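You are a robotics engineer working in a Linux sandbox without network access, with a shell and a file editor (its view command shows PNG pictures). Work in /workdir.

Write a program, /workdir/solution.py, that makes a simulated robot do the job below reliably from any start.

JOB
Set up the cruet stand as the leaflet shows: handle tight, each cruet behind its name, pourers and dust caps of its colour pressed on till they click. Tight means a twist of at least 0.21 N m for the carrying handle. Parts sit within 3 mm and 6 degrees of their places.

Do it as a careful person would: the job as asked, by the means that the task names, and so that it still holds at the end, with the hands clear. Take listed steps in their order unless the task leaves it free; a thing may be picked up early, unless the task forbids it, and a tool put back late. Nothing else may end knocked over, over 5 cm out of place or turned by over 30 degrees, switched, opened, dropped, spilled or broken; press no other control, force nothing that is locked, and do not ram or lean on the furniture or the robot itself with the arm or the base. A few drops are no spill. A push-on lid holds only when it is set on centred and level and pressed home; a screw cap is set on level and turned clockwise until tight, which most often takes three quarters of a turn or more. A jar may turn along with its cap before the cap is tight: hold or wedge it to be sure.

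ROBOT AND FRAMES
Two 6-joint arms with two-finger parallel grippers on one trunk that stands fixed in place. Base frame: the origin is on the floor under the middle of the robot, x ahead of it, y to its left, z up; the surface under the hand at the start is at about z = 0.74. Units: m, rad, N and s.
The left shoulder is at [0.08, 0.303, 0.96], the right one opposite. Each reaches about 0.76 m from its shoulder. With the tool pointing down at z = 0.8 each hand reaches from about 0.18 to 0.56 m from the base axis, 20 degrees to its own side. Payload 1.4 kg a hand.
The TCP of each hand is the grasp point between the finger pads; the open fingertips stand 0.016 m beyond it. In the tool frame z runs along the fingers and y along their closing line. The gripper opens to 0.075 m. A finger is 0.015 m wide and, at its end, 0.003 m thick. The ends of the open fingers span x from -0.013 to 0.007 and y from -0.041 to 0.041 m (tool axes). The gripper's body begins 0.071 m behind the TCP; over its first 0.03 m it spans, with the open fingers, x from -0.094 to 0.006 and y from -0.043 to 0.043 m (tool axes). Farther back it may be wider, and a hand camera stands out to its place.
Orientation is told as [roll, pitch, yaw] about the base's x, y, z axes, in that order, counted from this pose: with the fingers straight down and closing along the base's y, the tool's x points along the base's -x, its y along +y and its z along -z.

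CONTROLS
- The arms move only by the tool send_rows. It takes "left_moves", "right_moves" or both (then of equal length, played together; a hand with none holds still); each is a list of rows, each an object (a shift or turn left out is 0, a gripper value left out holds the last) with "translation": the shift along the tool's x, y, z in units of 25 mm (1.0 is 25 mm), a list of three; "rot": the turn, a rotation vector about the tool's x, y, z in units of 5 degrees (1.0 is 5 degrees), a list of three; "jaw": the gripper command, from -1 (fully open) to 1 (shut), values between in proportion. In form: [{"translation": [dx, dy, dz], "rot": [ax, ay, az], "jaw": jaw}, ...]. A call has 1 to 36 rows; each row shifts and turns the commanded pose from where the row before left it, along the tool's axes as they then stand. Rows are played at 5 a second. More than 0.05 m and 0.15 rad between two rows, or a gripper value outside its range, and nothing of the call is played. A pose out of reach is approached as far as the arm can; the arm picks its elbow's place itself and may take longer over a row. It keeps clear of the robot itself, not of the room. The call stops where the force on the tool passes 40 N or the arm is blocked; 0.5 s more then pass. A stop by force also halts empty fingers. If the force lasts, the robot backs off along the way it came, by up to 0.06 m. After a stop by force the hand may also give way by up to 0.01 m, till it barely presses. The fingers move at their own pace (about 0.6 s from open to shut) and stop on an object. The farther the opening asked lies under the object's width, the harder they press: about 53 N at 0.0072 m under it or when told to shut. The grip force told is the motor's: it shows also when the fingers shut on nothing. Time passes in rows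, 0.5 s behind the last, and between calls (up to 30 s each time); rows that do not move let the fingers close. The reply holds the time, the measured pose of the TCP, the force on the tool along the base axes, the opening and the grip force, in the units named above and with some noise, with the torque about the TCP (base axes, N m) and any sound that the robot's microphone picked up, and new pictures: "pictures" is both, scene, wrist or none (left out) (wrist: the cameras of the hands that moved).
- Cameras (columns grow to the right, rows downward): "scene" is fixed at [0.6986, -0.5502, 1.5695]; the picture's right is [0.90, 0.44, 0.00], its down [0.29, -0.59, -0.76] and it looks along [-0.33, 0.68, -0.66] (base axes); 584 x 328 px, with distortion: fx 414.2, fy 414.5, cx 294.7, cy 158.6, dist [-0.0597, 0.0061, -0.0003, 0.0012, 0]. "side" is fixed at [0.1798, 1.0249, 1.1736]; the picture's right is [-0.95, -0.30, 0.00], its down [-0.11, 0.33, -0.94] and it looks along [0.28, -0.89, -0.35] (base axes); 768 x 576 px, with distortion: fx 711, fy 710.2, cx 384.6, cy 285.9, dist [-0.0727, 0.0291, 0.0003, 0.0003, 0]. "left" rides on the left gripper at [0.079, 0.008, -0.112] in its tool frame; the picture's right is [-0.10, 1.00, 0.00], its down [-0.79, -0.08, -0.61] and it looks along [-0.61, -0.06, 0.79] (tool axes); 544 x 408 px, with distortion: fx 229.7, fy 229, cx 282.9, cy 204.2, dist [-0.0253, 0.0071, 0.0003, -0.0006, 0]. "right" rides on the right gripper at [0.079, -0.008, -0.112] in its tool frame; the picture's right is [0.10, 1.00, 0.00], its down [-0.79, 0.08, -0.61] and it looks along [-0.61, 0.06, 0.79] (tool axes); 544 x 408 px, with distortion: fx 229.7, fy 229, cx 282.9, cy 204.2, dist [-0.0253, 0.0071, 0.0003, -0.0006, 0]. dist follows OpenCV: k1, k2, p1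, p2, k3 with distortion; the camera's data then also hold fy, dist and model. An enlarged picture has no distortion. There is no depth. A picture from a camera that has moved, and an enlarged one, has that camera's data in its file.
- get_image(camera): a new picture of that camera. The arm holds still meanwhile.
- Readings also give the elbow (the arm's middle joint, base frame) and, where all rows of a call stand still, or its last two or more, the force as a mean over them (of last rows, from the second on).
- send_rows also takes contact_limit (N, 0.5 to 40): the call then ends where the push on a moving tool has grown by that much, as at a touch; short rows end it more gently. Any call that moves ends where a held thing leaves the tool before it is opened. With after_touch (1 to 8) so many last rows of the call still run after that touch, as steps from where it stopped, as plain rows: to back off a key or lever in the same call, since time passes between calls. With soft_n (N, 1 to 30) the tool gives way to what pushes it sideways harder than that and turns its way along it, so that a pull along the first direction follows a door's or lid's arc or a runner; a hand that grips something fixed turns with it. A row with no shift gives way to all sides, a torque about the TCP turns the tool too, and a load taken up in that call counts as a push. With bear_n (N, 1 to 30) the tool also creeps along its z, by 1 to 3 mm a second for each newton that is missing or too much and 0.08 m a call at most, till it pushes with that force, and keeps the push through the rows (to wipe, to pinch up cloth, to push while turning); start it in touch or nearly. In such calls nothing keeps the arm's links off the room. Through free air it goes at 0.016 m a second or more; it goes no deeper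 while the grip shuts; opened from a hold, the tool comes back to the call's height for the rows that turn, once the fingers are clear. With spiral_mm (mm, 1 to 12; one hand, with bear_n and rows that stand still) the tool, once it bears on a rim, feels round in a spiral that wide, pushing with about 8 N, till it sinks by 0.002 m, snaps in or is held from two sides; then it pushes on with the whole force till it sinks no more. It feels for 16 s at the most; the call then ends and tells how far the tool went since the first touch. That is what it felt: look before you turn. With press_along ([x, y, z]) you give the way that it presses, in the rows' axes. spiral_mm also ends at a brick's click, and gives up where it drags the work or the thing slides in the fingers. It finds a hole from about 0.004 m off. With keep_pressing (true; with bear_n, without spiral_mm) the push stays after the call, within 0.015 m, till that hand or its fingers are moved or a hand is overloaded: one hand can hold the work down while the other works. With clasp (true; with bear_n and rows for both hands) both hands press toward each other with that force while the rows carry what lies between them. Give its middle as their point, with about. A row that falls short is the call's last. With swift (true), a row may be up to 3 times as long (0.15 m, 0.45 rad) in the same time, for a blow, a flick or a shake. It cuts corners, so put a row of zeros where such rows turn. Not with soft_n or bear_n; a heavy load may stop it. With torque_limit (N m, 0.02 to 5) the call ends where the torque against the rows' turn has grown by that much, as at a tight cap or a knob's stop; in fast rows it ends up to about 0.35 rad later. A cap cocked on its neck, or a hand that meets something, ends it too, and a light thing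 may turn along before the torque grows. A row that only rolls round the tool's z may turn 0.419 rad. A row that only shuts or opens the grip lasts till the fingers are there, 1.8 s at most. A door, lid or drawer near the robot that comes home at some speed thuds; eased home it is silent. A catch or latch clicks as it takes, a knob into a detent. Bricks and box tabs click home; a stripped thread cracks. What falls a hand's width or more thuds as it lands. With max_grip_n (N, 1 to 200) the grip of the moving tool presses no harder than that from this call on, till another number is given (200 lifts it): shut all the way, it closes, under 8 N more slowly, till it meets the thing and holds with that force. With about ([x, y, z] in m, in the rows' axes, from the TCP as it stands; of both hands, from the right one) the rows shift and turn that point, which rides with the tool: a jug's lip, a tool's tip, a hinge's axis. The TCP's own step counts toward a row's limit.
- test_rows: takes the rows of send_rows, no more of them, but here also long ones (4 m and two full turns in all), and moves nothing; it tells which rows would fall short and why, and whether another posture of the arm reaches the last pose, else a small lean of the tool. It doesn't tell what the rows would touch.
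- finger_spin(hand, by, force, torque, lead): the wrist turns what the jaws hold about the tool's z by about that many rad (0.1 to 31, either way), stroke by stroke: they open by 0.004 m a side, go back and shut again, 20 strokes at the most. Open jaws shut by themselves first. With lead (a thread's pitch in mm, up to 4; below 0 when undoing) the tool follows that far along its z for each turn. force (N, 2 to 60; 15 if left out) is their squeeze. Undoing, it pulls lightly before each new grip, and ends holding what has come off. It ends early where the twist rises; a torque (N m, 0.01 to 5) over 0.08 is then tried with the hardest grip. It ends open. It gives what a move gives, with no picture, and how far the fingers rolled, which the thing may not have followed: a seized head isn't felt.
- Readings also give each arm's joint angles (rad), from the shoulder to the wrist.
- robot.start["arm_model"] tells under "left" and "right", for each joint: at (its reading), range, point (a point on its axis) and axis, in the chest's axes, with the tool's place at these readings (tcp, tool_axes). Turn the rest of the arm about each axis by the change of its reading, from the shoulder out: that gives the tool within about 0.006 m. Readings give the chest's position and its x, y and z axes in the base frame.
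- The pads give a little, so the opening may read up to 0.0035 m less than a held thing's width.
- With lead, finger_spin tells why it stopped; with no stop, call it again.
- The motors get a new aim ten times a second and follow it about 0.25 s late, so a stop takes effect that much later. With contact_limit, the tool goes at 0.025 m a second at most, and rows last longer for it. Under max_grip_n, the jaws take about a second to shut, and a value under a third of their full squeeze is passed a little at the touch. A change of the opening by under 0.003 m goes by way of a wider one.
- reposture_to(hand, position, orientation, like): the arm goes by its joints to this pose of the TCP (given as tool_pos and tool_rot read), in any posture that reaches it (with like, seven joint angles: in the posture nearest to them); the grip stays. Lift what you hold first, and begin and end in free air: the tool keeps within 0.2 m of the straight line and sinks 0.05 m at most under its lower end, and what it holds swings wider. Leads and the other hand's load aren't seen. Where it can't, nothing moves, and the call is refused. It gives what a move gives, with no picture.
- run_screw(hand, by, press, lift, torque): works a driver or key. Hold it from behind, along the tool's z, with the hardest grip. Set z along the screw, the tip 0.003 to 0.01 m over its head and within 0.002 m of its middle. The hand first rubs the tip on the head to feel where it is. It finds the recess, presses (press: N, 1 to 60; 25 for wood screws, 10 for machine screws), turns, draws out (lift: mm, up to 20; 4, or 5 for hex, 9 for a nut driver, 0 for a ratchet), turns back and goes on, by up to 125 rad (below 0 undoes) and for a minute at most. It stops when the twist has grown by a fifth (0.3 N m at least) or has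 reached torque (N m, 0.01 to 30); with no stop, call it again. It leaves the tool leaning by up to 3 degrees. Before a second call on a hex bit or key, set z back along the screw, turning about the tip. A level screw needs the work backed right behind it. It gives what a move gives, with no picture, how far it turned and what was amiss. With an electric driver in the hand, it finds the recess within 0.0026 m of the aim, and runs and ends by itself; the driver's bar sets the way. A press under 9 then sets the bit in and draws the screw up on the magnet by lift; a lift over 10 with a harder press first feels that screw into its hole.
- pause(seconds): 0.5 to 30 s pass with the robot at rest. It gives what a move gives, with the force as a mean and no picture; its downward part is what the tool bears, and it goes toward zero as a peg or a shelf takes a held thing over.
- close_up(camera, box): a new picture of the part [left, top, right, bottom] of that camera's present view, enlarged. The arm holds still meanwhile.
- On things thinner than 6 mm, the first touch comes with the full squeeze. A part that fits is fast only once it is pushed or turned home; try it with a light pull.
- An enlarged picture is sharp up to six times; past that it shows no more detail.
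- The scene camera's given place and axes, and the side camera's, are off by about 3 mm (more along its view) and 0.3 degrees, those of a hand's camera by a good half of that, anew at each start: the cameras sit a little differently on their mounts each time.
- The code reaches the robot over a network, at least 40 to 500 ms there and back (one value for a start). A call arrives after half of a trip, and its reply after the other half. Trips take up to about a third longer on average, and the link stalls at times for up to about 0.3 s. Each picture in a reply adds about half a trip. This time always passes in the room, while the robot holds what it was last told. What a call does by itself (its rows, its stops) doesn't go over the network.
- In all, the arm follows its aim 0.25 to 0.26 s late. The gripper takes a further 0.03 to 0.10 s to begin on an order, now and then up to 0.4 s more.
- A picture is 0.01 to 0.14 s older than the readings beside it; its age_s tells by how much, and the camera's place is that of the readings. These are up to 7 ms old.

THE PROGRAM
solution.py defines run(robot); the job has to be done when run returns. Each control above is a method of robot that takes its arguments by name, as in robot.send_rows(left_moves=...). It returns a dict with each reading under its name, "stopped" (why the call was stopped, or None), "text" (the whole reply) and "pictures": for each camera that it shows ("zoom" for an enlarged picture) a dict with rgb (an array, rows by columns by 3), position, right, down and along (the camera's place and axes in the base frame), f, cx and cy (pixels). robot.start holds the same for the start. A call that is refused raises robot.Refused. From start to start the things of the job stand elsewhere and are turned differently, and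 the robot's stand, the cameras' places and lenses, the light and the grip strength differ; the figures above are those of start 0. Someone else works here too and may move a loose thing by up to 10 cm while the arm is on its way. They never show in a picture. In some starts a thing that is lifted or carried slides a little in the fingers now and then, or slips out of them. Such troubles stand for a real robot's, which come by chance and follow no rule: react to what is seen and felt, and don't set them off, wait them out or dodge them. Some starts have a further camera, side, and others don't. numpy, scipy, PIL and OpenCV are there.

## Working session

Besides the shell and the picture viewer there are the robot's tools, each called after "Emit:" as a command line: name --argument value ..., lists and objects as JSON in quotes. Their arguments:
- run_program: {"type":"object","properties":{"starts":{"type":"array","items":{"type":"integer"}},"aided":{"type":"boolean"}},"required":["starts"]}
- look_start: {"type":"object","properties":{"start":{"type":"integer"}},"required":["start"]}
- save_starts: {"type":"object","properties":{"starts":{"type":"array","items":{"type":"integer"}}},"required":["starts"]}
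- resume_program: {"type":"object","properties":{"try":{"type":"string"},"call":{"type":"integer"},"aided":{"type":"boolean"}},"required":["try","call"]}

Start 0 reads:
time_s: 0.0
left_tool_pos: [0.3461, 0.3539, 0.9706]
left_tool_rot: [0.009, 0.0, -0.009]
left_force: [-0.7, 0.4, -0.4]
left_moment: [0.0, 0.03, 0.0]
left_gripper_width: 0.0751
left_finger_force: 0.0
left_joint angles: [-0.157, 0.236, 0.0, 1.599, 1.306, 1.58, -0.166]
left_elbow: [0.141, 0.313, 1.2168]
right_tool_pos: [0.3065, -0.3794, 0.9673]
right_tool_rot: [-0.01, 0.012, -0.002]
right_force: [-0.8, 0.2, -0.1]
right_moment: [0.0, -0.03, 0.0]
right_gripper_width: 0.0751
right_finger_force: 0.0
right_joint angles: [-0.26, 0.12, 0.0, 1.751, 1.279, 1.583, -0.258]
right_elbow: [0.1099, -0.313, 1.2219]
chest position: [0.0, 0.0001, 0.9599]
chest axes: [[1.0, -0.0004, 0.0], [0.0004, 1.0, 0.0], [0.0, 0.0, 1.0]]
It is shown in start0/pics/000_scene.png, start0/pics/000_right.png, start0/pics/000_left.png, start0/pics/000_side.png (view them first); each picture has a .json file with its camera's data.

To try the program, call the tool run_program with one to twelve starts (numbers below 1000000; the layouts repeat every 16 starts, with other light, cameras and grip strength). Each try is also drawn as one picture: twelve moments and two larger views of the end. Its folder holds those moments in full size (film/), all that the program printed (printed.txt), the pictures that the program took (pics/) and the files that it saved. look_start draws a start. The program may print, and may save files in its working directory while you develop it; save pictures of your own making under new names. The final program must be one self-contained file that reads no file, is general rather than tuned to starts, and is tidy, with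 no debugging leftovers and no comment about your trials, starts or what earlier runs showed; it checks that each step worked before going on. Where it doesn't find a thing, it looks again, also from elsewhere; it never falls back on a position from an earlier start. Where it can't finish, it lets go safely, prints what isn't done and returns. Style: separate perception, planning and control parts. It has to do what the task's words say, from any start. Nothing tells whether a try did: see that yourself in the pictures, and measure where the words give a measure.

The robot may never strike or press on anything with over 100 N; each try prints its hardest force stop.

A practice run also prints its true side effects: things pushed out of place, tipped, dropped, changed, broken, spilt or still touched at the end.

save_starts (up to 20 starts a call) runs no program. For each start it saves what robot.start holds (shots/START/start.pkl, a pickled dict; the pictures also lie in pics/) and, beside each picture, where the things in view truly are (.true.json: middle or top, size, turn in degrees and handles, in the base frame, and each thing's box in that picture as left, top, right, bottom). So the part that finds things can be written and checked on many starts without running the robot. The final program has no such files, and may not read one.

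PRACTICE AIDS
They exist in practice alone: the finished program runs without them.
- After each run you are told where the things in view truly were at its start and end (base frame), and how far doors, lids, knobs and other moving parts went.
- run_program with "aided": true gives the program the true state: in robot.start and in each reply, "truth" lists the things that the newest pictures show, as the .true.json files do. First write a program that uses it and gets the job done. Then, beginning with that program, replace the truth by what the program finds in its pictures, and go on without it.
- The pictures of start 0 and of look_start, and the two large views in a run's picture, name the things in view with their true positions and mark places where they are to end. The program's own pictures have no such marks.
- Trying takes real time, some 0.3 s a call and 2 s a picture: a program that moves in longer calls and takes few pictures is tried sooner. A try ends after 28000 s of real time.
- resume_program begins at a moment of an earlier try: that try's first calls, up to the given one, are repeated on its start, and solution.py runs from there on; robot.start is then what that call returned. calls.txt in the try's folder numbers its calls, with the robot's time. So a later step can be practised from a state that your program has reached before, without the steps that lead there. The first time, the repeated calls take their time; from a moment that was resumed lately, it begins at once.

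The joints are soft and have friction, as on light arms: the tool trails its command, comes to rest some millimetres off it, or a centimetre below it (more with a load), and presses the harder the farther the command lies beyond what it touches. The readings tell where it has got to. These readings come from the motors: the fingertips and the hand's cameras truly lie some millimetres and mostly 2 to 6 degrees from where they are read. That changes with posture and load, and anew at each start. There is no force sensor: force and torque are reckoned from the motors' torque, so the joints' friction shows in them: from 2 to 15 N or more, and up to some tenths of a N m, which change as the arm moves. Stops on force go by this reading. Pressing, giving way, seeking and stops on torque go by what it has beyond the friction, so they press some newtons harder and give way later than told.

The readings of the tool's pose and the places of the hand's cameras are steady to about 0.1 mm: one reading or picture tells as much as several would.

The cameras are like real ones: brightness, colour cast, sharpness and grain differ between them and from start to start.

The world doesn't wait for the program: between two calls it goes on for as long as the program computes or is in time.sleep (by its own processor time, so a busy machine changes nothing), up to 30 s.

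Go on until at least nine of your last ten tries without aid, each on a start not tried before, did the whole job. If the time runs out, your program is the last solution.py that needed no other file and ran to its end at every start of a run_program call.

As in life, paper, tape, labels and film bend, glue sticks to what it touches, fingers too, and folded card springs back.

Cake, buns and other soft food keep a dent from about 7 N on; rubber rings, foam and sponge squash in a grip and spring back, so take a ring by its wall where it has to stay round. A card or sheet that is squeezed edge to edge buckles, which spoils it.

```bash
cd /workdir && ls -laR . | head -50 && cat start0/pics/*.json && nproc && free -g && python3 -c "import numpy, scipy, cv2, PIL; print(numpy.__version__, scipy.__version__, cv2.__version__, PIL.__version__)"; python3 --version
```

```text
.:
total 16
drwxr-xr-x  4 agent agent 4096 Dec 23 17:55 .
drwxr-xr-x 22 root  root  4096 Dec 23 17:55 ..
drwxr-xr-x  2 agent agent 4096 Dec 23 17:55 pics
drwxr-xr-x  3 agent agent 4096 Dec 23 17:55 start0

./pics:
total 8
drwxr-xr-x 2 agent agent 4096 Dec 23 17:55 .
drwxr-xr-x 4 agent agent 4096 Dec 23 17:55 ..

./start0:
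total 12
drwxr-xr-x 3 agent agent 4096 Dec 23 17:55 .
drwxr-xr-x 4 agent agent 4096 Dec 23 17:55 ..
drwxr-xr-x 2 agent agent 4096 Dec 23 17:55 pics

./start0/pics:
total 1516
drwxr-xr-x 2 agent agent   4096 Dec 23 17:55 .
drwxr-xr-x 3 agent agent   4096 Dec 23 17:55 ..
-rw-r--r-- 1 agent agent    278 Jan  1  1970 000_left.json
-rw-r--r-- 1 agent agent 262647 Jan  1  1970 000_left.png
-rw-r--r-- 1 agent agent    277 Jan  1  1970 000_right.json
-rw-r--r-- 1 agent agent 282551 Jan  1  1970 000_right.png
-rw-r--r-- 1 agent agent    277 Jan  1  1970 000_scene.json
-rw-r--r-- 1 agent agent 318705 Jan  1  1970 000_scene.png
-rw-r--r-- 1 agent agent    277 Jan  1  1970 000_side.json
-rw-r--r-- 1 agent agent 655818 Jan  1  1970 000_side.png
{"position": [0.2666, 0.3623, 1.0836], "right": [0.1064, 0.9943, 0.0091], "down": [0.7857, -0.0897, 0.6121], "along": [0.6094, -0.0579, -0.7907], "f": 229.7, "cx": 282.9, "cy": 204.2, "fy": 229.0, "dist": [-0.0253, 0.0071, 0.0003, -0.0006, 0], "model": "radial", "age_s": 0.111}{"position": [0.2293, -0.387, 1.0811], "right": [-0.096, 0.9954, -0.0083], "down": [0.7938, 0.0816, 0.6027], "along": [0.6006, 0.0512, -0.7979], "f": 229.7, "cx": 282.9, "cy": 204.2, "fy": 229.0, "dist": [-0.0253, 0.0071, 0.0003, -0.0006, 0], "model": "radial", "age_s": 0.127}{"position": [0.6986, -0.5502, 1.5695], "right": [0.8987, 0.4385, 0.0], "down": [0.2874, -0.5889, -0.7554], "along": [-0.3313, 0.6789, -0.6553], "f": 414.2, "cx": 294.7, "cy": 158.6, "fy": 414.5, "dist": [-0.0597, 0.0061, -0.0003, 0.0012, 0], "model": "radial", "age_s": 0.109}{"position": [0.1798, 1.0249, 1.1736], "right": [-0.9535, -0.3014, 0.0], "down": [-0.1055, 0.3338, -0.9367], "along": [0.2823, -0.8932, -0.3501], "f": 711.0, "cx": 384.6, "cy": 285.9, "fy": 710.2, "dist": [-0.0727, 0.0291, 0.0003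, 0.0003, 0], "model": "radial", "age_s": 0.109}2
               total        used        free      shared  buff/cache   available
Mem:               3           0           3           0           0           3
Swap:              0           0           0
2.3.5 1.16.1 4.12.0 12.3.0
Python 3.13.15
```

View /workdir/start0/pics/000_scene.png

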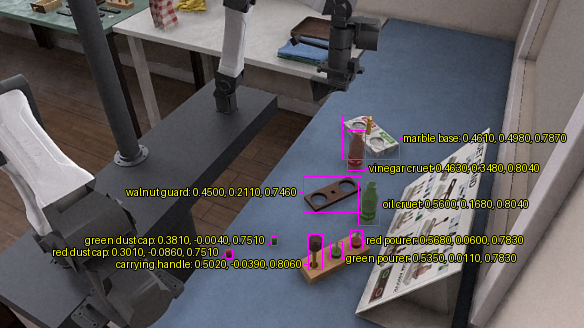

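View /workdir/start0/pics/000_right.png

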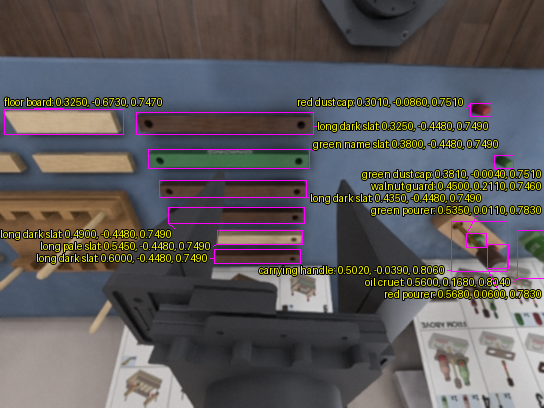

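View /workdir/start0/pics/000_left.png

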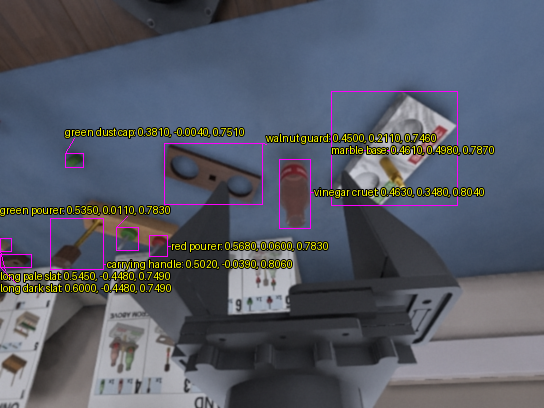

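View /workdir/start0/pics/000_side.png

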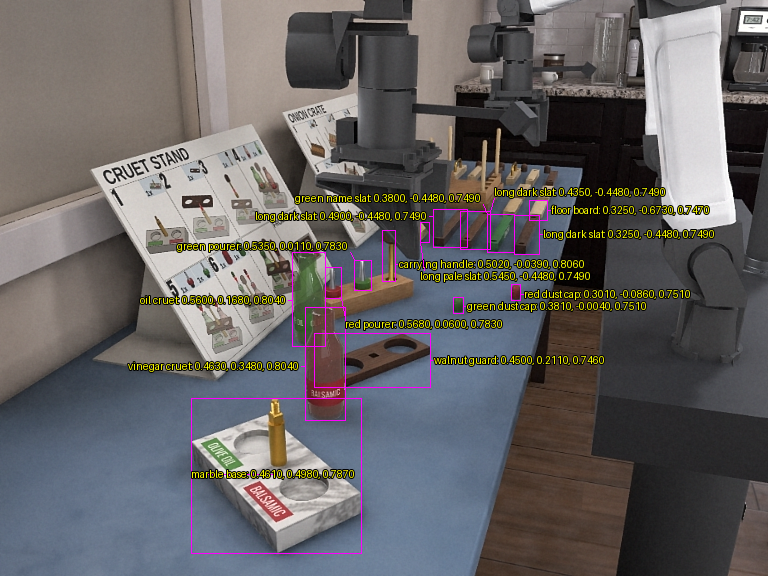

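Emit:
save_starts --starts '[0,1,2,3,4,5,6,7,8,9,10,11,12,13,14,15]'

```text
shots/0: start.pkl, pics/000_scene.true.json, pics/000_right.true.json, pics/000_left.true.json, pics/000_side.true.json
shots/1: start.pkl, pics/000_scene.true.json, pics/000_right.true.json, pics/000_left.true.json, pics/000_side.true.json
shots/2: start.pkl, pics/000_scene.true.json, pics/000_right.true.json, pics/000_left.true.json, pics/000_side.true.json
shots/3: start.pkl, pics/000_scene.true.json, pics/000_right.true.json, pics/000_left.true.json, pics/000_side.true.json
shots/4: start.pkl, pics/000_scene.true.json, pics/000_right.true.json, pics/000_left.true.json, pics/000_side.true.json
shots/5: start.pkl, pics/000_scene.true.json, pics/000_right.true.json, pics/000_left.true.json, pics/000_side.true.json
shots/6: start.pkl, pics/000_scene.true.json, pics/000_right.true.json, pics/000_left.true.json, pics/000_side.true.json
shots/7: start.pkl, pics/000_scene.true.json, pics/000_right.true.json, pics/000_left.true.json, pics/000_side.true.json
shots/8: start.pkl, pics/000_scene.true.json, pics/000_right.true.json, pics/000_left.true.json, pics/000_side.true.json
shots/9: start.pkl, pics/000_scene.true.json, pics/000_right.true.json, pics/000_left.true.json, pics/000_side.true.json
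shots/10: start.pkl, pics/000_scene.true.json, pics/000_right.true.json, pics/000_left.true.json, pics/000_side.true.json
shots/11: start.pkl, pics/000_scene.true.json, pics/000_right.true.json, pics/000_left.true.json, pics/000_side.true.json
shots/12: start.pkl, pics/000_scene.true.json, pics/000_right.true.json, pics/000_left.true.json, pics/000_side.true.json
shots/13: start.pkl, pics/000_scene.true.json, pics/000_right.true.json, pics/000_left.true.json, pics/000_side.true.json
shots/14: start.pkl, pics/000_scene.true.json, pics/000_right.true.json, pics/000_left.true.json, pics/000_side.true.json
shots/15: start.pkl, pics/000_scene.true.json, pics/000_right.true.json, pics/000_left.true.json, pics/000_side.true.json
```

```bash
cd /workdir && ls -R shots/0 shots/1 && cat shots/0/pics/000_scene.true.json && python3 -c "
import pickle
s=pickle.load(open('shots/0/start.pkl','rb'))
for k,v in s.items():
    if k=='pictures':
        for c,p in v.items(): print(c,{a:(b if a!='rgb' else b.shape) for a,b in p.items()})
    else: print(k,repr(v))
"
```

```text
shots/0:
pics
start.pkl

shots/0/pics:
000_left.json
000_left.png
000_left.true.json
000_right.json
000_right.png
000_right.true.json
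000_scene.json
000_scene.png
000_scene.true.json
000_side.json
000_side.png
000_side.true.json

shots/1:
pics
start.pkl

shots/1/pics:
000_left.json
000_left.png
000_left.true.json
000_right.json
000_right.png
000_right.true.json
000_scene.json
000_scene.png
000_scene.true.json
000_side.json
000_side.png
000_side.true.json
{"time_s": 0.0, "things": [{"name": "marble base", "centre": [0.461, 0.498, 0.787], "size": [0.176, 0.09, 0.094], "yaw": 145.0, "tilt": 0, "foot_top_z": [0.74, 0.834], "box": [342, 115, 399, 159]}, {"name": "walnut guard", "centre": [0.45, 0.211, 0.746], "size": [0.154, 0.058, 0.012], "yaw": -122.0, "tilt": 0, "foot_top_z": [0.74, 0.752], "box": [303, 176, 361, 212]}, {"name": "oil cruet", "centre": [0.56, 0.168, 0.804], "size": [0.044, 0.044, 0.128], "yaw": -105.0, "tilt": 0, "foot_top_z": [0.74, 0.868], "box": [358, 181, 379, 225]}, {"name": "vinegar cruet", "centre": [0.463, 0.348, 0.804], "size": [0.044, 0.044, 0.128], "yaw": -157.0, "tilt": 0, "foot_top_z": [0.74, 0.868], "box": [347, 130, 365, 170]}, {"name": "carrying handle", "centre": [0.502, -0.039, 0.806], "size": [0.03, 0.029, 0.12], "yaw": -124.0, "tilt": 0, "foot_top_z": [0.746, 0.866], "box": [308, 234, 322, 269]}, {"name": "green pourer", "centre": [0.535, 0.011, 0.783], "size": [0.028, 0.027, 0.062], "yaw": -124.0, "tilt": 0, "foot_top_z": [0.752, 0.813], "box": [330, 241, 342, 259]}, {"name": "green dust cap", "centre": [0.381, -0.004, 0.751], "size": [0.015, 0.014, 0.022], "yaw": -64.0, "tilt": 0, "foot_top_z": [0.74, 0.762], "box": [271, 236, 277, 245]}, {"name": "red pourer", "centre": [0.568, 0.06, 0.783], "size": [0.028, 0.027, 0.062], "yaw": -124.0, "tilt": 0, "foot_top_z": [0.752, 0.813], "box": [350, 230, 362, 249]}, {"name": "red dust cap", "centre": [0.301, -0.086, 0.751], "size":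 [0.015, 0.014, 0.022], "yaw": -112.0, "tilt": 0, "foot_top_z": [0.74, 0.762], "box": [225, 249, 232, 258]}, {"name": "long dark slat", "centre": [0.325, -0.448, 0.749], "size": [0.24, 0.022, 0.018], "yaw": -90.0, "tilt": 0, "foot_top_z": [0.74, 0.758]}, {"name": "green name slat", "centre": [0.38, -0.448, 0.749], "size": [0.24, 0.022, 0.018], "yaw": -90.0, "tilt": 0, "foot_top_z": [0.74, 0.758]}, {"name": "long dark slat", "centre": [0.435, -0.448, 0.749], "size": [0.24, 0.022, 0.018], "yaw": -90.0, "tilt": 0, "foot_top_z": [0.74, 0.758]}, {"name": "long dark slat", "centre": [0.49, -0.448, 0.749], "size": [0.24, 0.022, 0.018], "yaw": -90.0, "tilt": 0, "foot_top_z": [0.74, 0.758]}, {"name": "long pale slat", "centre": [0.545, -0.448, 0.749], "size": [0.24, 0.022, 0.018], "yaw": -90.0, "tilt": 0, "foot_top_z": [0.74, 0.758]}, {"name": "floor board", "centre": [0.325, -0.673, 0.747], "size": [0.141, 0.028, 0.014], "yaw": -90.0, "tilt": 0, "foot_top_z": [0.74, 0.753]}, {"name": "long dark slat", "centre": [0.6, -0.448, 0.749], "size": [0.24, 0.022, 0.018], "yaw": -90.0, "tilt": 0, "foot_top_z": [0.74, 0.758]}]}stopped None
text 'time_s: 0.0\nleft_tool_pos: [0.3461, 0.3539, 0.9706]\nleft_tool_rot: [0.009, 0.0, -0.009]\nleft_force: [-0.7, 0.4, -0.4]\nleft_moment: [0.0, 0.03, 0.0]\nleft_gripper_width: 0.0751\nleft_finger_force: 0.0\nleft_joint angles: [-0.157, 0.236, 0.0, 1.599, 1.306, 1.58, -0.166]\nleft_elbow: [0.141, 0.313, 1.2168]\nright_tool_pos: [0.3065, -0.3794, 0.9673]\nright_tool_rot: [-0.01, 0.012, -0.002]\nright_force: [-0.8, 0.2, -0.1]\nright_moment: [0.0, -0.03, 0.0]\nright_gripper_width: 0.0751\nright_finger_force: 0.0\nright_joint angles: [-0.26, 0.12, 0.0, 1.751, 1.279, 1.583, -0.258]\nright_elbow: [0.1099, -0.313, 1.2219]\nchest position: [0.0, 0.0001, 0.9599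]\nchest axes: [[1.0, -0.0004, 0.0], [0.0004, 1.0, 0.0], [0.0, 0.0, 1.0]]'
time_s 0.0
left_tool_pos [0.3461, 0.3539, 0.9706]
left_tool_rot [0.009, 0.0, -0.009]
left_force [-0.7, 0.4, -0.4]
left_moment [0.0, 0.03, 0.0]
left_gripper_width 0.0751
left_finger_force 0.0
left_joint angles [-0.157, 0.236, 0.0, 1.599, 1.306, 1.58, -0.166]
left_elbow [0.141, 0.313, 1.2168]
right_tool_pos [0.3065, -0.3794, 0.9673]
right_tool_rot [-0.01, 0.012, -0.002]
right_force [-0.8, 0.2, -0.1]
right_moment [0.0, -0.03, 0.0]
right_gripper_width 0.0751
right_finger_force 0.0
right_joint angles [-0.26, 0.12, 0.0, 1.751, 1.279, 1.583, -0.258]
right_elbow [0.1099, -0.313, 1.2219]
chest position [0.0, 0.0001, 0.9599]
chest axes [[1.0, -0.0004, 0.0], [0.0004, 1.0, 0.0], [0.0, 0.0, 1.0]]
scene {'position': array([ 0.6986, -0.5502,  1.5695]), 'right': array([0.8987, 0.4385, 0.    ]), 'down': array([ 0.2874, -0.5889, -0.7554]), 'along': array([-0.3313,  0.6789, -0.6553]), 'f': 414.2, 'cx': 294.7, 'cy': 158.6, 'fy': 414.5, 'dist': array([-0.0597,  0.0061, -0.0003,  0.0012,  0.    ]), 'model': 'radial', 'age_s': 0.109, 'rgb': (328, 584, 3)}
right {'position': array([ 0.2293, -0.387 ,  1.0811]), 'right': array([-0.096 ,  0.9954, -0.0083]), 'down': array([0.7938, 0.0816, 0.6027]), 'along': array([ 0.6006,  0.0512, -0.7979]), 'f': 229.7, 'cx': 282.9, 'cy': 204.2, 'fy': 229.0, 'dist': array([-0.0253,  0.0071,  0.0003, -0.0006,  0.    ]), 'model': 'radial', 'age_s': 0.127, 'rgb': (408, 544, 3)}
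left {'position': array([0.2666, 0.3623, 1.0836]), 'right': array([0.1064, 0.9943, 0.0091]), 'down': array([ 0.7857, -0.0897,  0.6121]), 'along': array([ 0.6094, -0.0579, -0.7907]), 'f': 229.7, 'cx': 282.9, 'cy': 204.2, 'fy': 229.0, 'dist': array([-0.0253,  0.0071,  0.0003, -0.0006,  0.    ]), 'model': 'radial', 'age_s': 0.111, 'rgb': (408, 544, 3)}
side {'position': array([0.1798, 1.0249, 1.1736]), 'right': array([-0.9535, -0.3014,  0.    ]), 'down': array([-0.1055,  0.3338, -0.9367]), 'along': array([ 0.2823, -0.8932, -0.3501]), 'f': 711.0, 'cx': 384.6, 'cy': 285.9, 'fy': 710.2, 'dist': array([-0.0727,  0.0291,  0.0003,  0.0003,  0.    ]), 'model': 'radial', 'age_s': 0.109, 'rgb': (576, 768, 3)}
arm_model {'left': {'at': [-0.15691, 0.23614, 0.0, 1.59785, 1.3062, 1.579, -0.16546], 'range': [[-2.58309, 3.01942], [-1.53589, 2.05949], [0.0, 0.0], [0.03491, 3.05433], [-1.53589, 1.53589], [0.03491, 3.10669], [-2.05949, 2.05949]], 'point': [[0.06, 0.3, -0.0409], [0.0798, 0.3031, 0.0], [0.0798, 0.3031, 0.0], [0.1408, 0.3128, 0.2567], [0.3898, 0.3522, 0.2509], [0.429, 0.3584, 0.1769], [0.3899, 0.3525, 0.1416]], 'axis': [[0.0, 0.0, -1.0], [-0.1563, 0.9877, 0.0], [0.0, 0.0, 0.0], [-0.1563, 0.9877, 0.0], [-0.1563, 0.9877, 0.0], [0.9877, 0.1563, 0.0014], [-0.0001, -0.0084, 1.0]], 'slides': [False, False, False, False, False, False, False], 'tcp': [0.346, 0.354, 0.0106], 'tool_axes': [[-1.0, 0.0086, 0.0], [0.0086, 0.9999, 0.0084], [0.0001, 0.0084, -1.0]]}, 'right': {'at': [-0.25953, 0.11973, 0.0, 1.75091, 1.27968, 1.58336, -0.25831], 'range': [[-2.58309, 3.01942], [-1.53589, 2.05949], [0.0, 0.0], [0.03491, 3.05433], [-1.53589, 1.53589], [0.03491, 3.10669], [-2.05949, 2.05949]], 'point': [[0.06, -0.3, -0.0409], [0.0793, -0.3051, 0.0], [0.0793, -0.3051, 0.0], [0.1098, -0.3132, 0.2621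], [0.3532, -0.3778, 0.2471], [0.3907, -0.3878, 0.1727], [0.3521, -0.378, 0.1378]], 'axis': [[0.0, 0.0, 1.0], [0.2567, 0.9665, 0.0], [0.0, 0.0, 0.0], [0.2567, 0.9665, 0.0], [0.2567, 0.9665, 0.0], [-0.9665, 0.2567, 0.0088], [-0.0117, -0.0099, -0.9999]], 'slides': [False, False, False, False, False, False, False], 'tcp': [0.3066, -0.3793, 0.0073], 'tool_axes': [[-0.9999, 0.0014, 0.0117], [0.0012, 1.0, -0.0099], [-0.0117, -0.0099, -0.9999]]}}
```

```bash
cd /workdir && mkdir -p tools v && cat > tools/common.py <<'E'
import pickle, json, glob, numpy as np, cv2
def load(s): return pickle.load(open(f'/workdir/shots/{s}/start.pkl','rb'))
def truth(s):
    out={}
    for f in glob.glob(f'/workdir/shots/{s}/pics/*.true.json'):
        for t in json.load(open(f))['things']:
            out[t['name']]=t
    return out
def save(name,rgb): cv2.imwrite('/workdir/v/'+name,cv2.cvtColor(np.ascontiguousarray(rgb),cv2.COLOR_RGB2BGR))
def grid(ims,n):
    h=max(i.shape[0] for i in ims); w=max(i.shape[1] for i in ims)
    rows=(len(ims)+n-1)//n
    o=np.zeros((rows*h,n*w,3),np.uint8)
    for k,i in enumerate(ims):
        o[k//n*h:k//n*h+i.shape[0],k%n*w:k%n*w+i.shape[1]]=i
    return o
E
cat > tools/a.py <<'E'
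from common import *
for s in range(16):
    st=load(s); T=truth(s)
    print(s, list(st['pictures']), st['left_tool_pos'], st['right_tool_pos'], st['pictures']['scene']['position'], st['chest position'])
    for n in ['marble base','walnut guard','oil cruet','vinegar cruet','carrying handle','green pourer','red pourer','green dust cap','red dust cap']:
        t=T.get(n)
        print('   ',n, t and (t['centre'],t['size'],t['yaw'],t['tilt']))
    print('    other', [k for k in T if k not in ['marble base','walnut guard','oil cruet','vinegar cruet','carrying handle','green pourer','red pourer','green dust cap','red dust cap']])
ims=[load(s)['pictures']['scene']['rgb'] for s in range(16)]
save('scenes0.png',grid(ims[:8],2)); save('scenes1.png',grid(ims[8:],2))
E
cd tools && python3 a.py
```

```text
0 ['scene', 'right', 'left', 'side'] [0.3461, 0.3539, 0.9706] [0.3065, -0.3794, 0.9673] [ 0.6986 -0.5502  1.5695] [0.0, 0.0001, 0.9599]
    marble base ([0.461, 0.498, 0.787], [0.176, 0.09, 0.094], 145.0, 0)
    walnut guard ([0.45, 0.211, 0.746], [0.154, 0.058, 0.012], -122.0, 0)
    oil cruet ([0.56, 0.168, 0.804], [0.044, 0.044, 0.128], -105.0, 0)
    vinegar cruet ([0.463, 0.348, 0.804], [0.044, 0.044, 0.128], -157.0, 0)
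    carrying handle ([0.502, -0.039, 0.806], [0.03, 0.029, 0.12], -124.0, 0)
    green pourer ([0.535, 0.011, 0.783], [0.028, 0.027, 0.062], -124.0, 0)
    red pourer ([0.568, 0.06, 0.783], [0.028, 0.027, 0.062], -124.0, 0)
    green dust cap ([0.381, -0.004, 0.751], [0.015, 0.014, 0.022], -64.0, 0)
    red dust cap ([0.301, -0.086, 0.751], [0.015, 0.014, 0.022], -112.0, 0)
    other ['long dark slat', 'green name slat', 'long pale slat', 'floor board']
1 ['scene', 'right', 'left', 'side'] [0.273, 0.4451, 0.968] [0.2505, -0.4791, 1.0146] [0.6906 0.6764 1.4704] [-0.0, -0.0001, 0.96]
    marble base ([0.399, 0.166, 0.787], [0.176, 0.09, 0.094], 47.0, 0)
    walnut guard ([0.376, -0.017, 0.746], [0.154, 0.058, 0.012], -168.0, 0)
    oil cruet ([0.557, 0.09, 0.804], [0.044, 0.044, 0.128], -79.0, 0)
    vinegar cruet ([0.569, 0.206, 0.804], [0.044, 0.044, 0.128], -50.0, 0)
    carrying handle ([0.507, -0.267, 0.806], [0.03, 0.029, 0.12], -115.0, 0)
    green pourer ([0.533, -0.212, 0.783], [0.028, 0.027, 0.062], -115.0, 0)
    red pourer ([0.557, -0.16, 0.783], [0.028, 0.027, 0.062], -115.0, 0)
    green dust cap ([0.42, -0.142, 0.751], [0.015, 0.014, 0.022], -15.0, 0)
    red dust cap ([0.386, -0.222, 0.751], [0.015, 0.014, 0.022], -103.0, 0)
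    other ['long dark slat', 'green name slat', 'long pale slat', 'floor board']
2 ['scene', 'right', 'left', 'side'] [0.2939, 0.1558, 1.0287] [0.3179, -0.099, 0.9711] [ 0.6577 -0.3151  1.56  ] [0.0002, 0.0001, 0.9599]
    marble base ([0.4, 0.064, 0.787], [0.176, 0.09, 0.094], -90.0, 0)
    walnut guard ([0.28, 0.22, 0.746], [0.154, 0.058, 0.012], -173.0, 0)
    oil cruet ([0.478, 0.227, 0.804], [0.044, 0.044, 0.128], -35.0, 0)
    vinegar cruet ([0.288, 0.3, 0.804], [0.044, 0.044, 0.128], 173.0, 0)
    carrying handle ([0.451, -0.207, 0.806], [0.03, 0.029, 0.12], -93.0, 0)
    green pourer ([0.455, -0.147, 0.783], [0.028, 0.027, 0.062], -93.0, 0)
    red pourer ([0.458, -0.089, 0.783], [0.028, 0.027, 0.062], -93.0, 0)
    green dust cap ([0.306, 0.008, 0.751], [0.015, 0.014, 0.022], -60.0, 0)
    red dust cap ([0.303, -0.106, 0.751], [0.015, 0.014, 0.022], -87.0, 0)
    other ['peg block', 'leaflet']
3 ['scene', 'right', 'left', 'side'] [0.3232, 0.0908, 0.9709] [0.3303, -0.2144, 0.9701] [0.7042 0.6103 1.3782] [-0.0001, -0.0, 0.9599]
    marble base ([0.492, 0.035, 0.787], [0.176, 0.09, 0.094], 84.0, 0)
    walnut guard ([0.367, 0.075, 0.746], [0.154, 0.058, 0.012], 75.0, 0)
    oil cruet ([0.658, 0.215, 0.804], [0.044, 0.044, 0.128], 160.0, 0)
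    vinegar cruet ([0.567, 0.243, 0.804], [0.044, 0.044, 0.128], -116.0, 0)
    carrying handle ([0.529, -0.28, 0.806], [0.03, 0.029, 0.12], -101.0, 0)
    green pourer ([0.54, -0.221, 0.783], [0.028, 0.027, 0.062], -101.0, 0)
    red pourer ([0.55, -0.164, 0.783], [0.028, 0.027, 0.062], -101.0, 0)
    green dust cap ([0.432, -0.083, 0.751], [0.015, 0.014, 0.022], -87.0, 0)
    red dust cap ([0.345, -0.215, 0.751], [0.015, 0.014, 0.022], -130.0, 0)
    other ['peg block', 'long dark slat', 'green name slat', 'leaflet']
4 ['scene', 'right', 'left', 'side'] [0.2638, 0.0666, 0.9713] [0.3434, -0.2616, 0.9707] [-0.0347 -1.1569  1.1706] [-0.0002, 0.0001, 0.9599]
    marble base ([0.269, 0.062, 0.787], [0.176, 0.09, 0.094], 169.0, 0)
    walnut guard ([0.238, -0.159, 0.746], [0.154, 0.058, 0.012], 65.0, 0)
    oil cruet ([0.436, 0.039, 0.804], [0.044, 0.044, 0.128], -7.0, 0)
    vinegar cruet ([0.43, 0.157, 0.804], [0.044, 0.044, 0.128], -85.0, 0)
    carrying handle ([0.42, -0.293, 0.806], [0.03, 0.029, 0.12], -109.0, 0)
    green pourer ([0.439, -0.236, 0.783], [0.028, 0.027, 0.062], -109.0, 0)
    red pourer ([0.458, -0.181, 0.783], [0.028, 0.027, 0.062], -109.0, 0)
    green dust cap ([0.338, -0.06, 0.751], [0.015, 0.014, 0.022], -118.0, 0)
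    red dust cap ([0.329, -0.225, 0.751], [0.015, 0.014, 0.022], -121.0, 0)
    other ['peg block', 'long dark slat', 'green name slat', 'leaflet', 'long pale slat']
5 ['scene', 'right', 'left', 'side'] [0.2638, 0.0738, 1.0041] [0.363, -0.2125, 0.9705] [0.1651 0.6931 1.3938] [0.0, -0.0001, 0.9602]
    marble base ([0.406, -0.073, 0.787], [0.176, 0.09, 0.094], 91.0, 0)
    walnut guard ([0.42, 0.242, 0.746], [0.154, 0.058, 0.012], -66.0, 0)
    oil cruet ([0.544, 0.213, 0.804], [0.044, 0.044, 0.128], 168.0, 0)
    vinegar cruet ([0.538, 0.334, 0.804], [0.044, 0.044, 0.128], 160.0, 0)
    carrying handle ([0.579, -0.288, 0.806], [0.03, 0.029, 0.12], -80.0, 0)
    green pourer ([0.569, -0.229, 0.783], [0.028, 0.027, 0.062], -80.0, 0)
    red pourer ([0.559, -0.172, 0.783], [0.028, 0.027, 0.062], -80.0, 0)
    green dust cap ([0.482, -0.156, 0.751], [0.015, 0.014, 0.022], 79.0, 0)
    red dust cap ([0.547, -0.078, 0.751], [0.015, 0.014, 0.022], 128.0, 0)
    other ['peg block', 'long dark slat', 'green name slat']
6 ['scene', 'right', 'left', 'side'] [0.3298, 0.2182, 0.9897] [0.2679, -0.0578, 0.9895] [ 0.5409 -0.3853  1.5407] [0.0, -0.0001, 0.9599]
    marble base ([0.407, 0.118, 0.787], [0.176, 0.09, 0.094], -84.0, 0)
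    walnut guard ([0.275, 0.263, 0.746], [0.154, 0.058, 0.012], -86.0, 0)
    oil cruet ([0.464, 0.301, 0.804], [0.044, 0.044, 0.128], -49.0, 0)
    vinegar cruet ([0.402, 0.389, 0.804], [0.044, 0.044, 0.128], -53.0, 0)
    carrying handle ([0.431, -0.182, 0.806], [0.03, 0.029, 0.12], -108.0, 0)
    green pourer ([0.45, -0.125, 0.783], [0.028, 0.027, 0.062], -108.0, 0)
    red pourer ([0.467, -0.07, 0.783], [0.028, 0.027, 0.062], -108.0, 0)
    green dust cap ([0.264, -0.051, 0.751], [0.015, 0.014, 0.022], -60.0, 0)
    red dust cap ([0.233, 0.001, 0.751], [0.015, 0.014, 0.022], -67.0, 0)
    other ['peg block', 'leaflet']
7 ['scene', 'right', 'left', 'side'] [0.3035, 0.1398, 0.9708] [0.3021, -0.1433, 1.0128] [ 0.4665 -0.8303  1.6689] [0.0001, 0.0, 0.9598]
    marble base ([0.442, 0.072, 0.787], [0.176, 0.09, 0.094], -18.0, 0)
    walnut guard ([0.283, 0.021, 0.746], [0.154, 0.058, 0.012], 99.0, 0)
    oil cruet ([0.474, 0.234, 0.804], [0.044, 0.044, 0.128], -123.0, 0)
    vinegar cruet ([0.55, 0.295, 0.804], [0.044, 0.044, 0.128], 109.0, 0)
    carrying handle ([0.465, -0.195, 0.806], [0.03, 0.029, 0.12], -105.0, 0)
    green pourer ([0.481, -0.137, 0.783], [0.028, 0.027, 0.062], -105.0, 0)
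    red pourer ([0.496, -0.081, 0.783], [0.028, 0.027, 0.062], -105.0, 0)
    green dust cap ([0.355, -0.086, 0.751], [0.015, 0.014, 0.022], -81.0, 0)
    red dust cap ([0.308, -0.164, 0.751], [0.015, 0.014, 0.022], -129.0, 0)
    other ['peg block', 'leaflet', 'long dark slat', 'green name slat']
8 ['scene', 'right', 'left', 'side'] [0.2547, 0.095, 1.0055] [0.3471, -0.1911, 0.9707] [0.0546 0.7808 1.3763] [-0.0001, 0.0001, 0.96]
    marble base ([0.299, 0.046, 0.787], [0.176, 0.09, 0.094], -82.0, 0)
    walnut guard ([0.286, 0.307, 0.746], [0.154, 0.058, 0.012], -69.0, 0)
    oil cruet ([0.439, 0.262, 0.804], [0.044, 0.044, 0.128], -167.0, 0)
    vinegar cruet ([0.512, 0.377, 0.804], [0.044, 0.044, 0.128], -122.0, 0)
    carrying handle ([0.44, -0.114, 0.806], [0.03, 0.029, 0.12], -91.0, 0)
    green pourer ([0.441, -0.054, 0.783], [0.028, 0.027, 0.062], -91.0, 0)
    red pourer ([0.442, 0.004, 0.783], [0.028, 0.027, 0.062], -91.0, 0)
    green dust cap ([0.33, -0.089, 0.751], [0.015, 0.014, 0.022], -168.0, 0)
    red dust cap ([0.291, -0.149, 0.751], [0.015, 0.014, 0.022], 104.0, 0)
    other ['peg block', 'long dark slat', 'leaflet', 'green name slat', 'long pale slat']
9 ['scene', 'right', 'left', 'side'] [0.2543, 0.1037, 1.0183] [0.3006, -0.1448, 0.9991] [0.2245 0.7705 1.4138] [0.0, -0.0001, 0.9601]
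    marble base ([0.441, 0.074, 0.787], [0.176, 0.09, 0.094], 120.0, 0)
    walnut guard ([0.299, 0.177, 0.746], [0.154, 0.058, 0.012], 80.0, 0)
    oil cruet ([0.413, 0.256, 0.804], [0.044, 0.044, 0.128], -18.0, 0)
    vinegar cruet ([0.402, 0.401, 0.804], [0.044, 0.044, 0.128], -148.0, 0)
    carrying handle ([0.455, -0.212, 0.806], [0.03, 0.029, 0.12], -85.0, 0)
    green pourer ([0.45, -0.152, 0.783], [0.028, 0.027, 0.062], -85.0, 0)
    red pourer ([0.445, -0.095, 0.783], [0.028, 0.027, 0.062], -85.0, 0)
    green dust cap ([0.337, -0.068, 0.751], [0.015, 0.014, 0.022], -100.0, 0)
    red dust cap ([0.233, -0.058, 0.751], [0.015, 0.014, 0.022], -29.0, 0)
    other ['peg block', 'long dark slat', 'green name slat', 'leaflet']
10 ['scene', 'right', 'left', 'side'] [0.2523, 0.1004, 1.0167] [0.2601, -0.4674, 0.9689] [0.1564 0.7734 1.383 ] [-0.0002, 0.0001, 0.96]
    marble base ([0.462, 0.058, 0.787], [0.176, 0.09, 0.094], 131.0, 0)
    walnut guard ([0.297, 0.221, 0.746], [0.154, 0.058, 0.012], -89.0, 0)
    oil cruet ([0.424, 0.249, 0.804], [0.044, 0.044, 0.128], -30.0, 0)
    vinegar cruet ([0.548, 0.351, 0.804], [0.044, 0.044, 0.128], 78.0, 0)
    carrying handle ([0.441, -0.233, 0.806], [0.03, 0.029, 0.12], -89.0, 0)
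    green pourer ([0.439, -0.173, 0.783], [0.028, 0.027, 0.062], -89.0, 0)
    red pourer ([0.438, -0.115, 0.783], [0.028, 0.027, 0.062], -89.0, 0)
    green dust cap ([0.298, -0.045, 0.751], [0.015, 0.014, 0.022], -43.0, 0)
    red dust cap ([0.497, -0.136, 0.751], [0.015, 0.014, 0.022], -1.0, 0)
    other ['long dark slat', 'green name slat', 'long pale slat', 'floor board']
11 ['scene', 'right', 'left', 'side'] [0.3432, 0.1955, 0.9709] [0.3114, -0.1223, 0.9709] [0.6077 0.7692 1.3664] [0.0, -0.0, 0.96]
    marble base ([0.468, 0.048, 0.787], [0.176, 0.09, 0.094], 91.0, 0)
    walnut guard ([0.285, 0.141, 0.746], [0.154, 0.058, 0.012], -67.0, 0)
    oil cruet ([0.377, 0.278, 0.804], [0.044, 0.044, 0.128], -112.0, 0)
    vinegar cruet ([0.305, 0.415, 0.804], [0.044, 0.044, 0.128], -133.0, 0)
    carrying handle ([0.454, -0.244, 0.806], [0.03, 0.029, 0.12], -86.0, 0)
    green pourer ([0.449, -0.185, 0.783], [0.028, 0.027, 0.062], -86.0, 0)
    red pourer ([0.445, -0.127, 0.783], [0.028, 0.027, 0.062], -86.0, 0)
    green dust cap ([0.305, -0.069, 0.751], [0.015, 0.014, 0.022], -125.0, 0)
    red dust cap ([0.369, -0.024, 0.751], [0.015, 0.014, 0.022], -139.0, 0)
    other ['peg block', 'leaflet', 'green name slat', 'long dark slat']
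12 ['scene', 'right', 'left', 'side'] [0.3062, 0.1375, 0.9896] [0.2773, -0.4411, 0.9865] [ 0.6583 -0.6042  1.5534] [0.0001, 0.0, 0.9601]
    marble base ([0.518, 0.106, 0.787], [0.176, 0.09, 0.094], -78.0, 0)
    walnut guard ([0.337, 0.173, 0.746], [0.154, 0.058, 0.012], -89.0, 0)
    oil cruet ([0.546, 0.3, 0.804], [0.044, 0.044, 0.128], 148.0, 0)
    vinegar cruet ([0.43, 0.393, 0.804], [0.044, 0.044, 0.128], 119.0, 0)
    carrying handle ([0.506, -0.188, 0.806], [0.03, 0.029, 0.12], -109.0, 0)
    green pourer ([0.526, -0.131, 0.783], [0.028, 0.027, 0.062], -109.0, 0)
    red pourer ([0.545, -0.076, 0.783], [0.028, 0.027, 0.062], -109.0, 0)
    green dust cap ([0.426, -0.028, 0.751], [0.015, 0.014, 0.022], -143.0, 0)
    red dust cap ([0.363, 0.0, 0.751], [0.015, 0.014, 0.022], -90.0, 0)
    other ['long dark slat', 'green name slat', 'floor board', 'long pale slat']
13 ['scene', 'right', 'left', 'side'] [0.2806, 0.1794, 1.0336] [0.279, -0.4386, 0.988] [ 0.58   -0.523   1.6408] [0.0001, -0.0001, 0.9599]
    marble base ([0.458, 0.136, 0.787], [0.176, 0.09, 0.094], -88.0, 0)
    walnut guard ([0.359, 0.101, 0.746], [0.154, 0.058, 0.012], -92.0, 0)
    oil cruet ([0.437, 0.324, 0.804], [0.044, 0.044, 0.128], 25.0, 0)
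    vinegar cruet ([0.371, 0.408, 0.804], [0.044, 0.044, 0.128], -179.0, 0)
    carrying handle ([0.519, -0.167, 0.806], [0.03, 0.029, 0.12], -78.0, 0)
    green pourer ([0.507, -0.108, 0.783], [0.028, 0.027, 0.062], -78.0, 0)
    red pourer ([0.494, -0.052, 0.783], [0.028, 0.027, 0.062], -78.0, 0)
    green dust cap ([0.395, -0.039, 0.751], [0.015, 0.014, 0.022], -15.0, 0)
    red dust cap ([0.313, -0.108, 0.751], [0.015, 0.014, 0.022], -115.0, 0)
    other ['long dark slat', 'green name slat', 'long pale slat', 'floor board']
14 ['scene', 'right', 'left', 'side'] [0.3018, 0.1362, 0.9711] [0.251, -0.476, 1.0038] [0.5588 0.7922 1.42  ] [0.0001, -0.0, 0.9601]
    marble base ([0.54, 0.034, 0.787], [0.176, 0.09, 0.094], 92.0, 0)
    walnut guard ([0.322, -0.115, 0.746], [0.154, 0.058, 0.012], -135.0, 0)
    oil cruet ([0.706, 0.101, 0.804], [0.044, 0.044, 0.128], -151.0, 0)
    vinegar cruet ([0.748, 0.227, 0.804], [0.044, 0.044, 0.128], -21.0, 0)
    carrying handle ([0.392, -0.248, 0.806], [0.03, 0.029, 0.12], -132.0, 0)
    green pourer ([0.432, -0.204, 0.783], [0.028, 0.027, 0.062], -132.0, 0)
    red pourer ([0.471, -0.16, 0.783], [0.028, 0.027, 0.062], -132.0, 0)
    green dust cap ([0.359, 0.006, 0.751], [0.015, 0.014, 0.022], -119.0, 0)
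    red dust cap ([0.408, -0.131, 0.751], [0.015, 0.014, 0.022], -121.0, 0)
    other ['leaflet', 'long pale slat', 'long dark slat', 'green name slat']
15 ['scene', 'right', 'left', 'side'] [0.2556, 0.0913, 1.0062] [0.3, -0.1426, 0.9703] [0.2106 0.6605 1.3849] [0.0002, 0.0, 0.9601]
    marble base ([0.512, 0.073, 0.787], [0.176, 0.09, 0.094], 159.0, 0)
    walnut guard ([0.349, 0.009, 0.746], [0.154, 0.058, 0.012], -91.0, 0)
    oil cruet ([0.512, 0.241, 0.804], [0.044, 0.044, 0.128], -61.0, 0)
    vinegar cruet ([0.504, 0.312, 0.804], [0.044, 0.044, 0.128], -94.0, 0)
    carrying handle ([0.539, -0.241, 0.806], [0.03, 0.029, 0.12], -110.0, 0)
    green pourer ([0.559, -0.184, 0.783], [0.028, 0.027, 0.062], -110.0, 0)
    red pourer ([0.578, -0.129, 0.783], [0.028, 0.027, 0.062], -110.0, 0)
    green dust cap ([0.56, -0.029, 0.751], [0.015, 0.014, 0.022], -128.0, 0)
    red dust cap ([0.472, -0.192, 0.751], [0.015, 0.014, 0.022], -118.0, 0)
    other ['peg block', 'long dark slat', 'green name slat']
```

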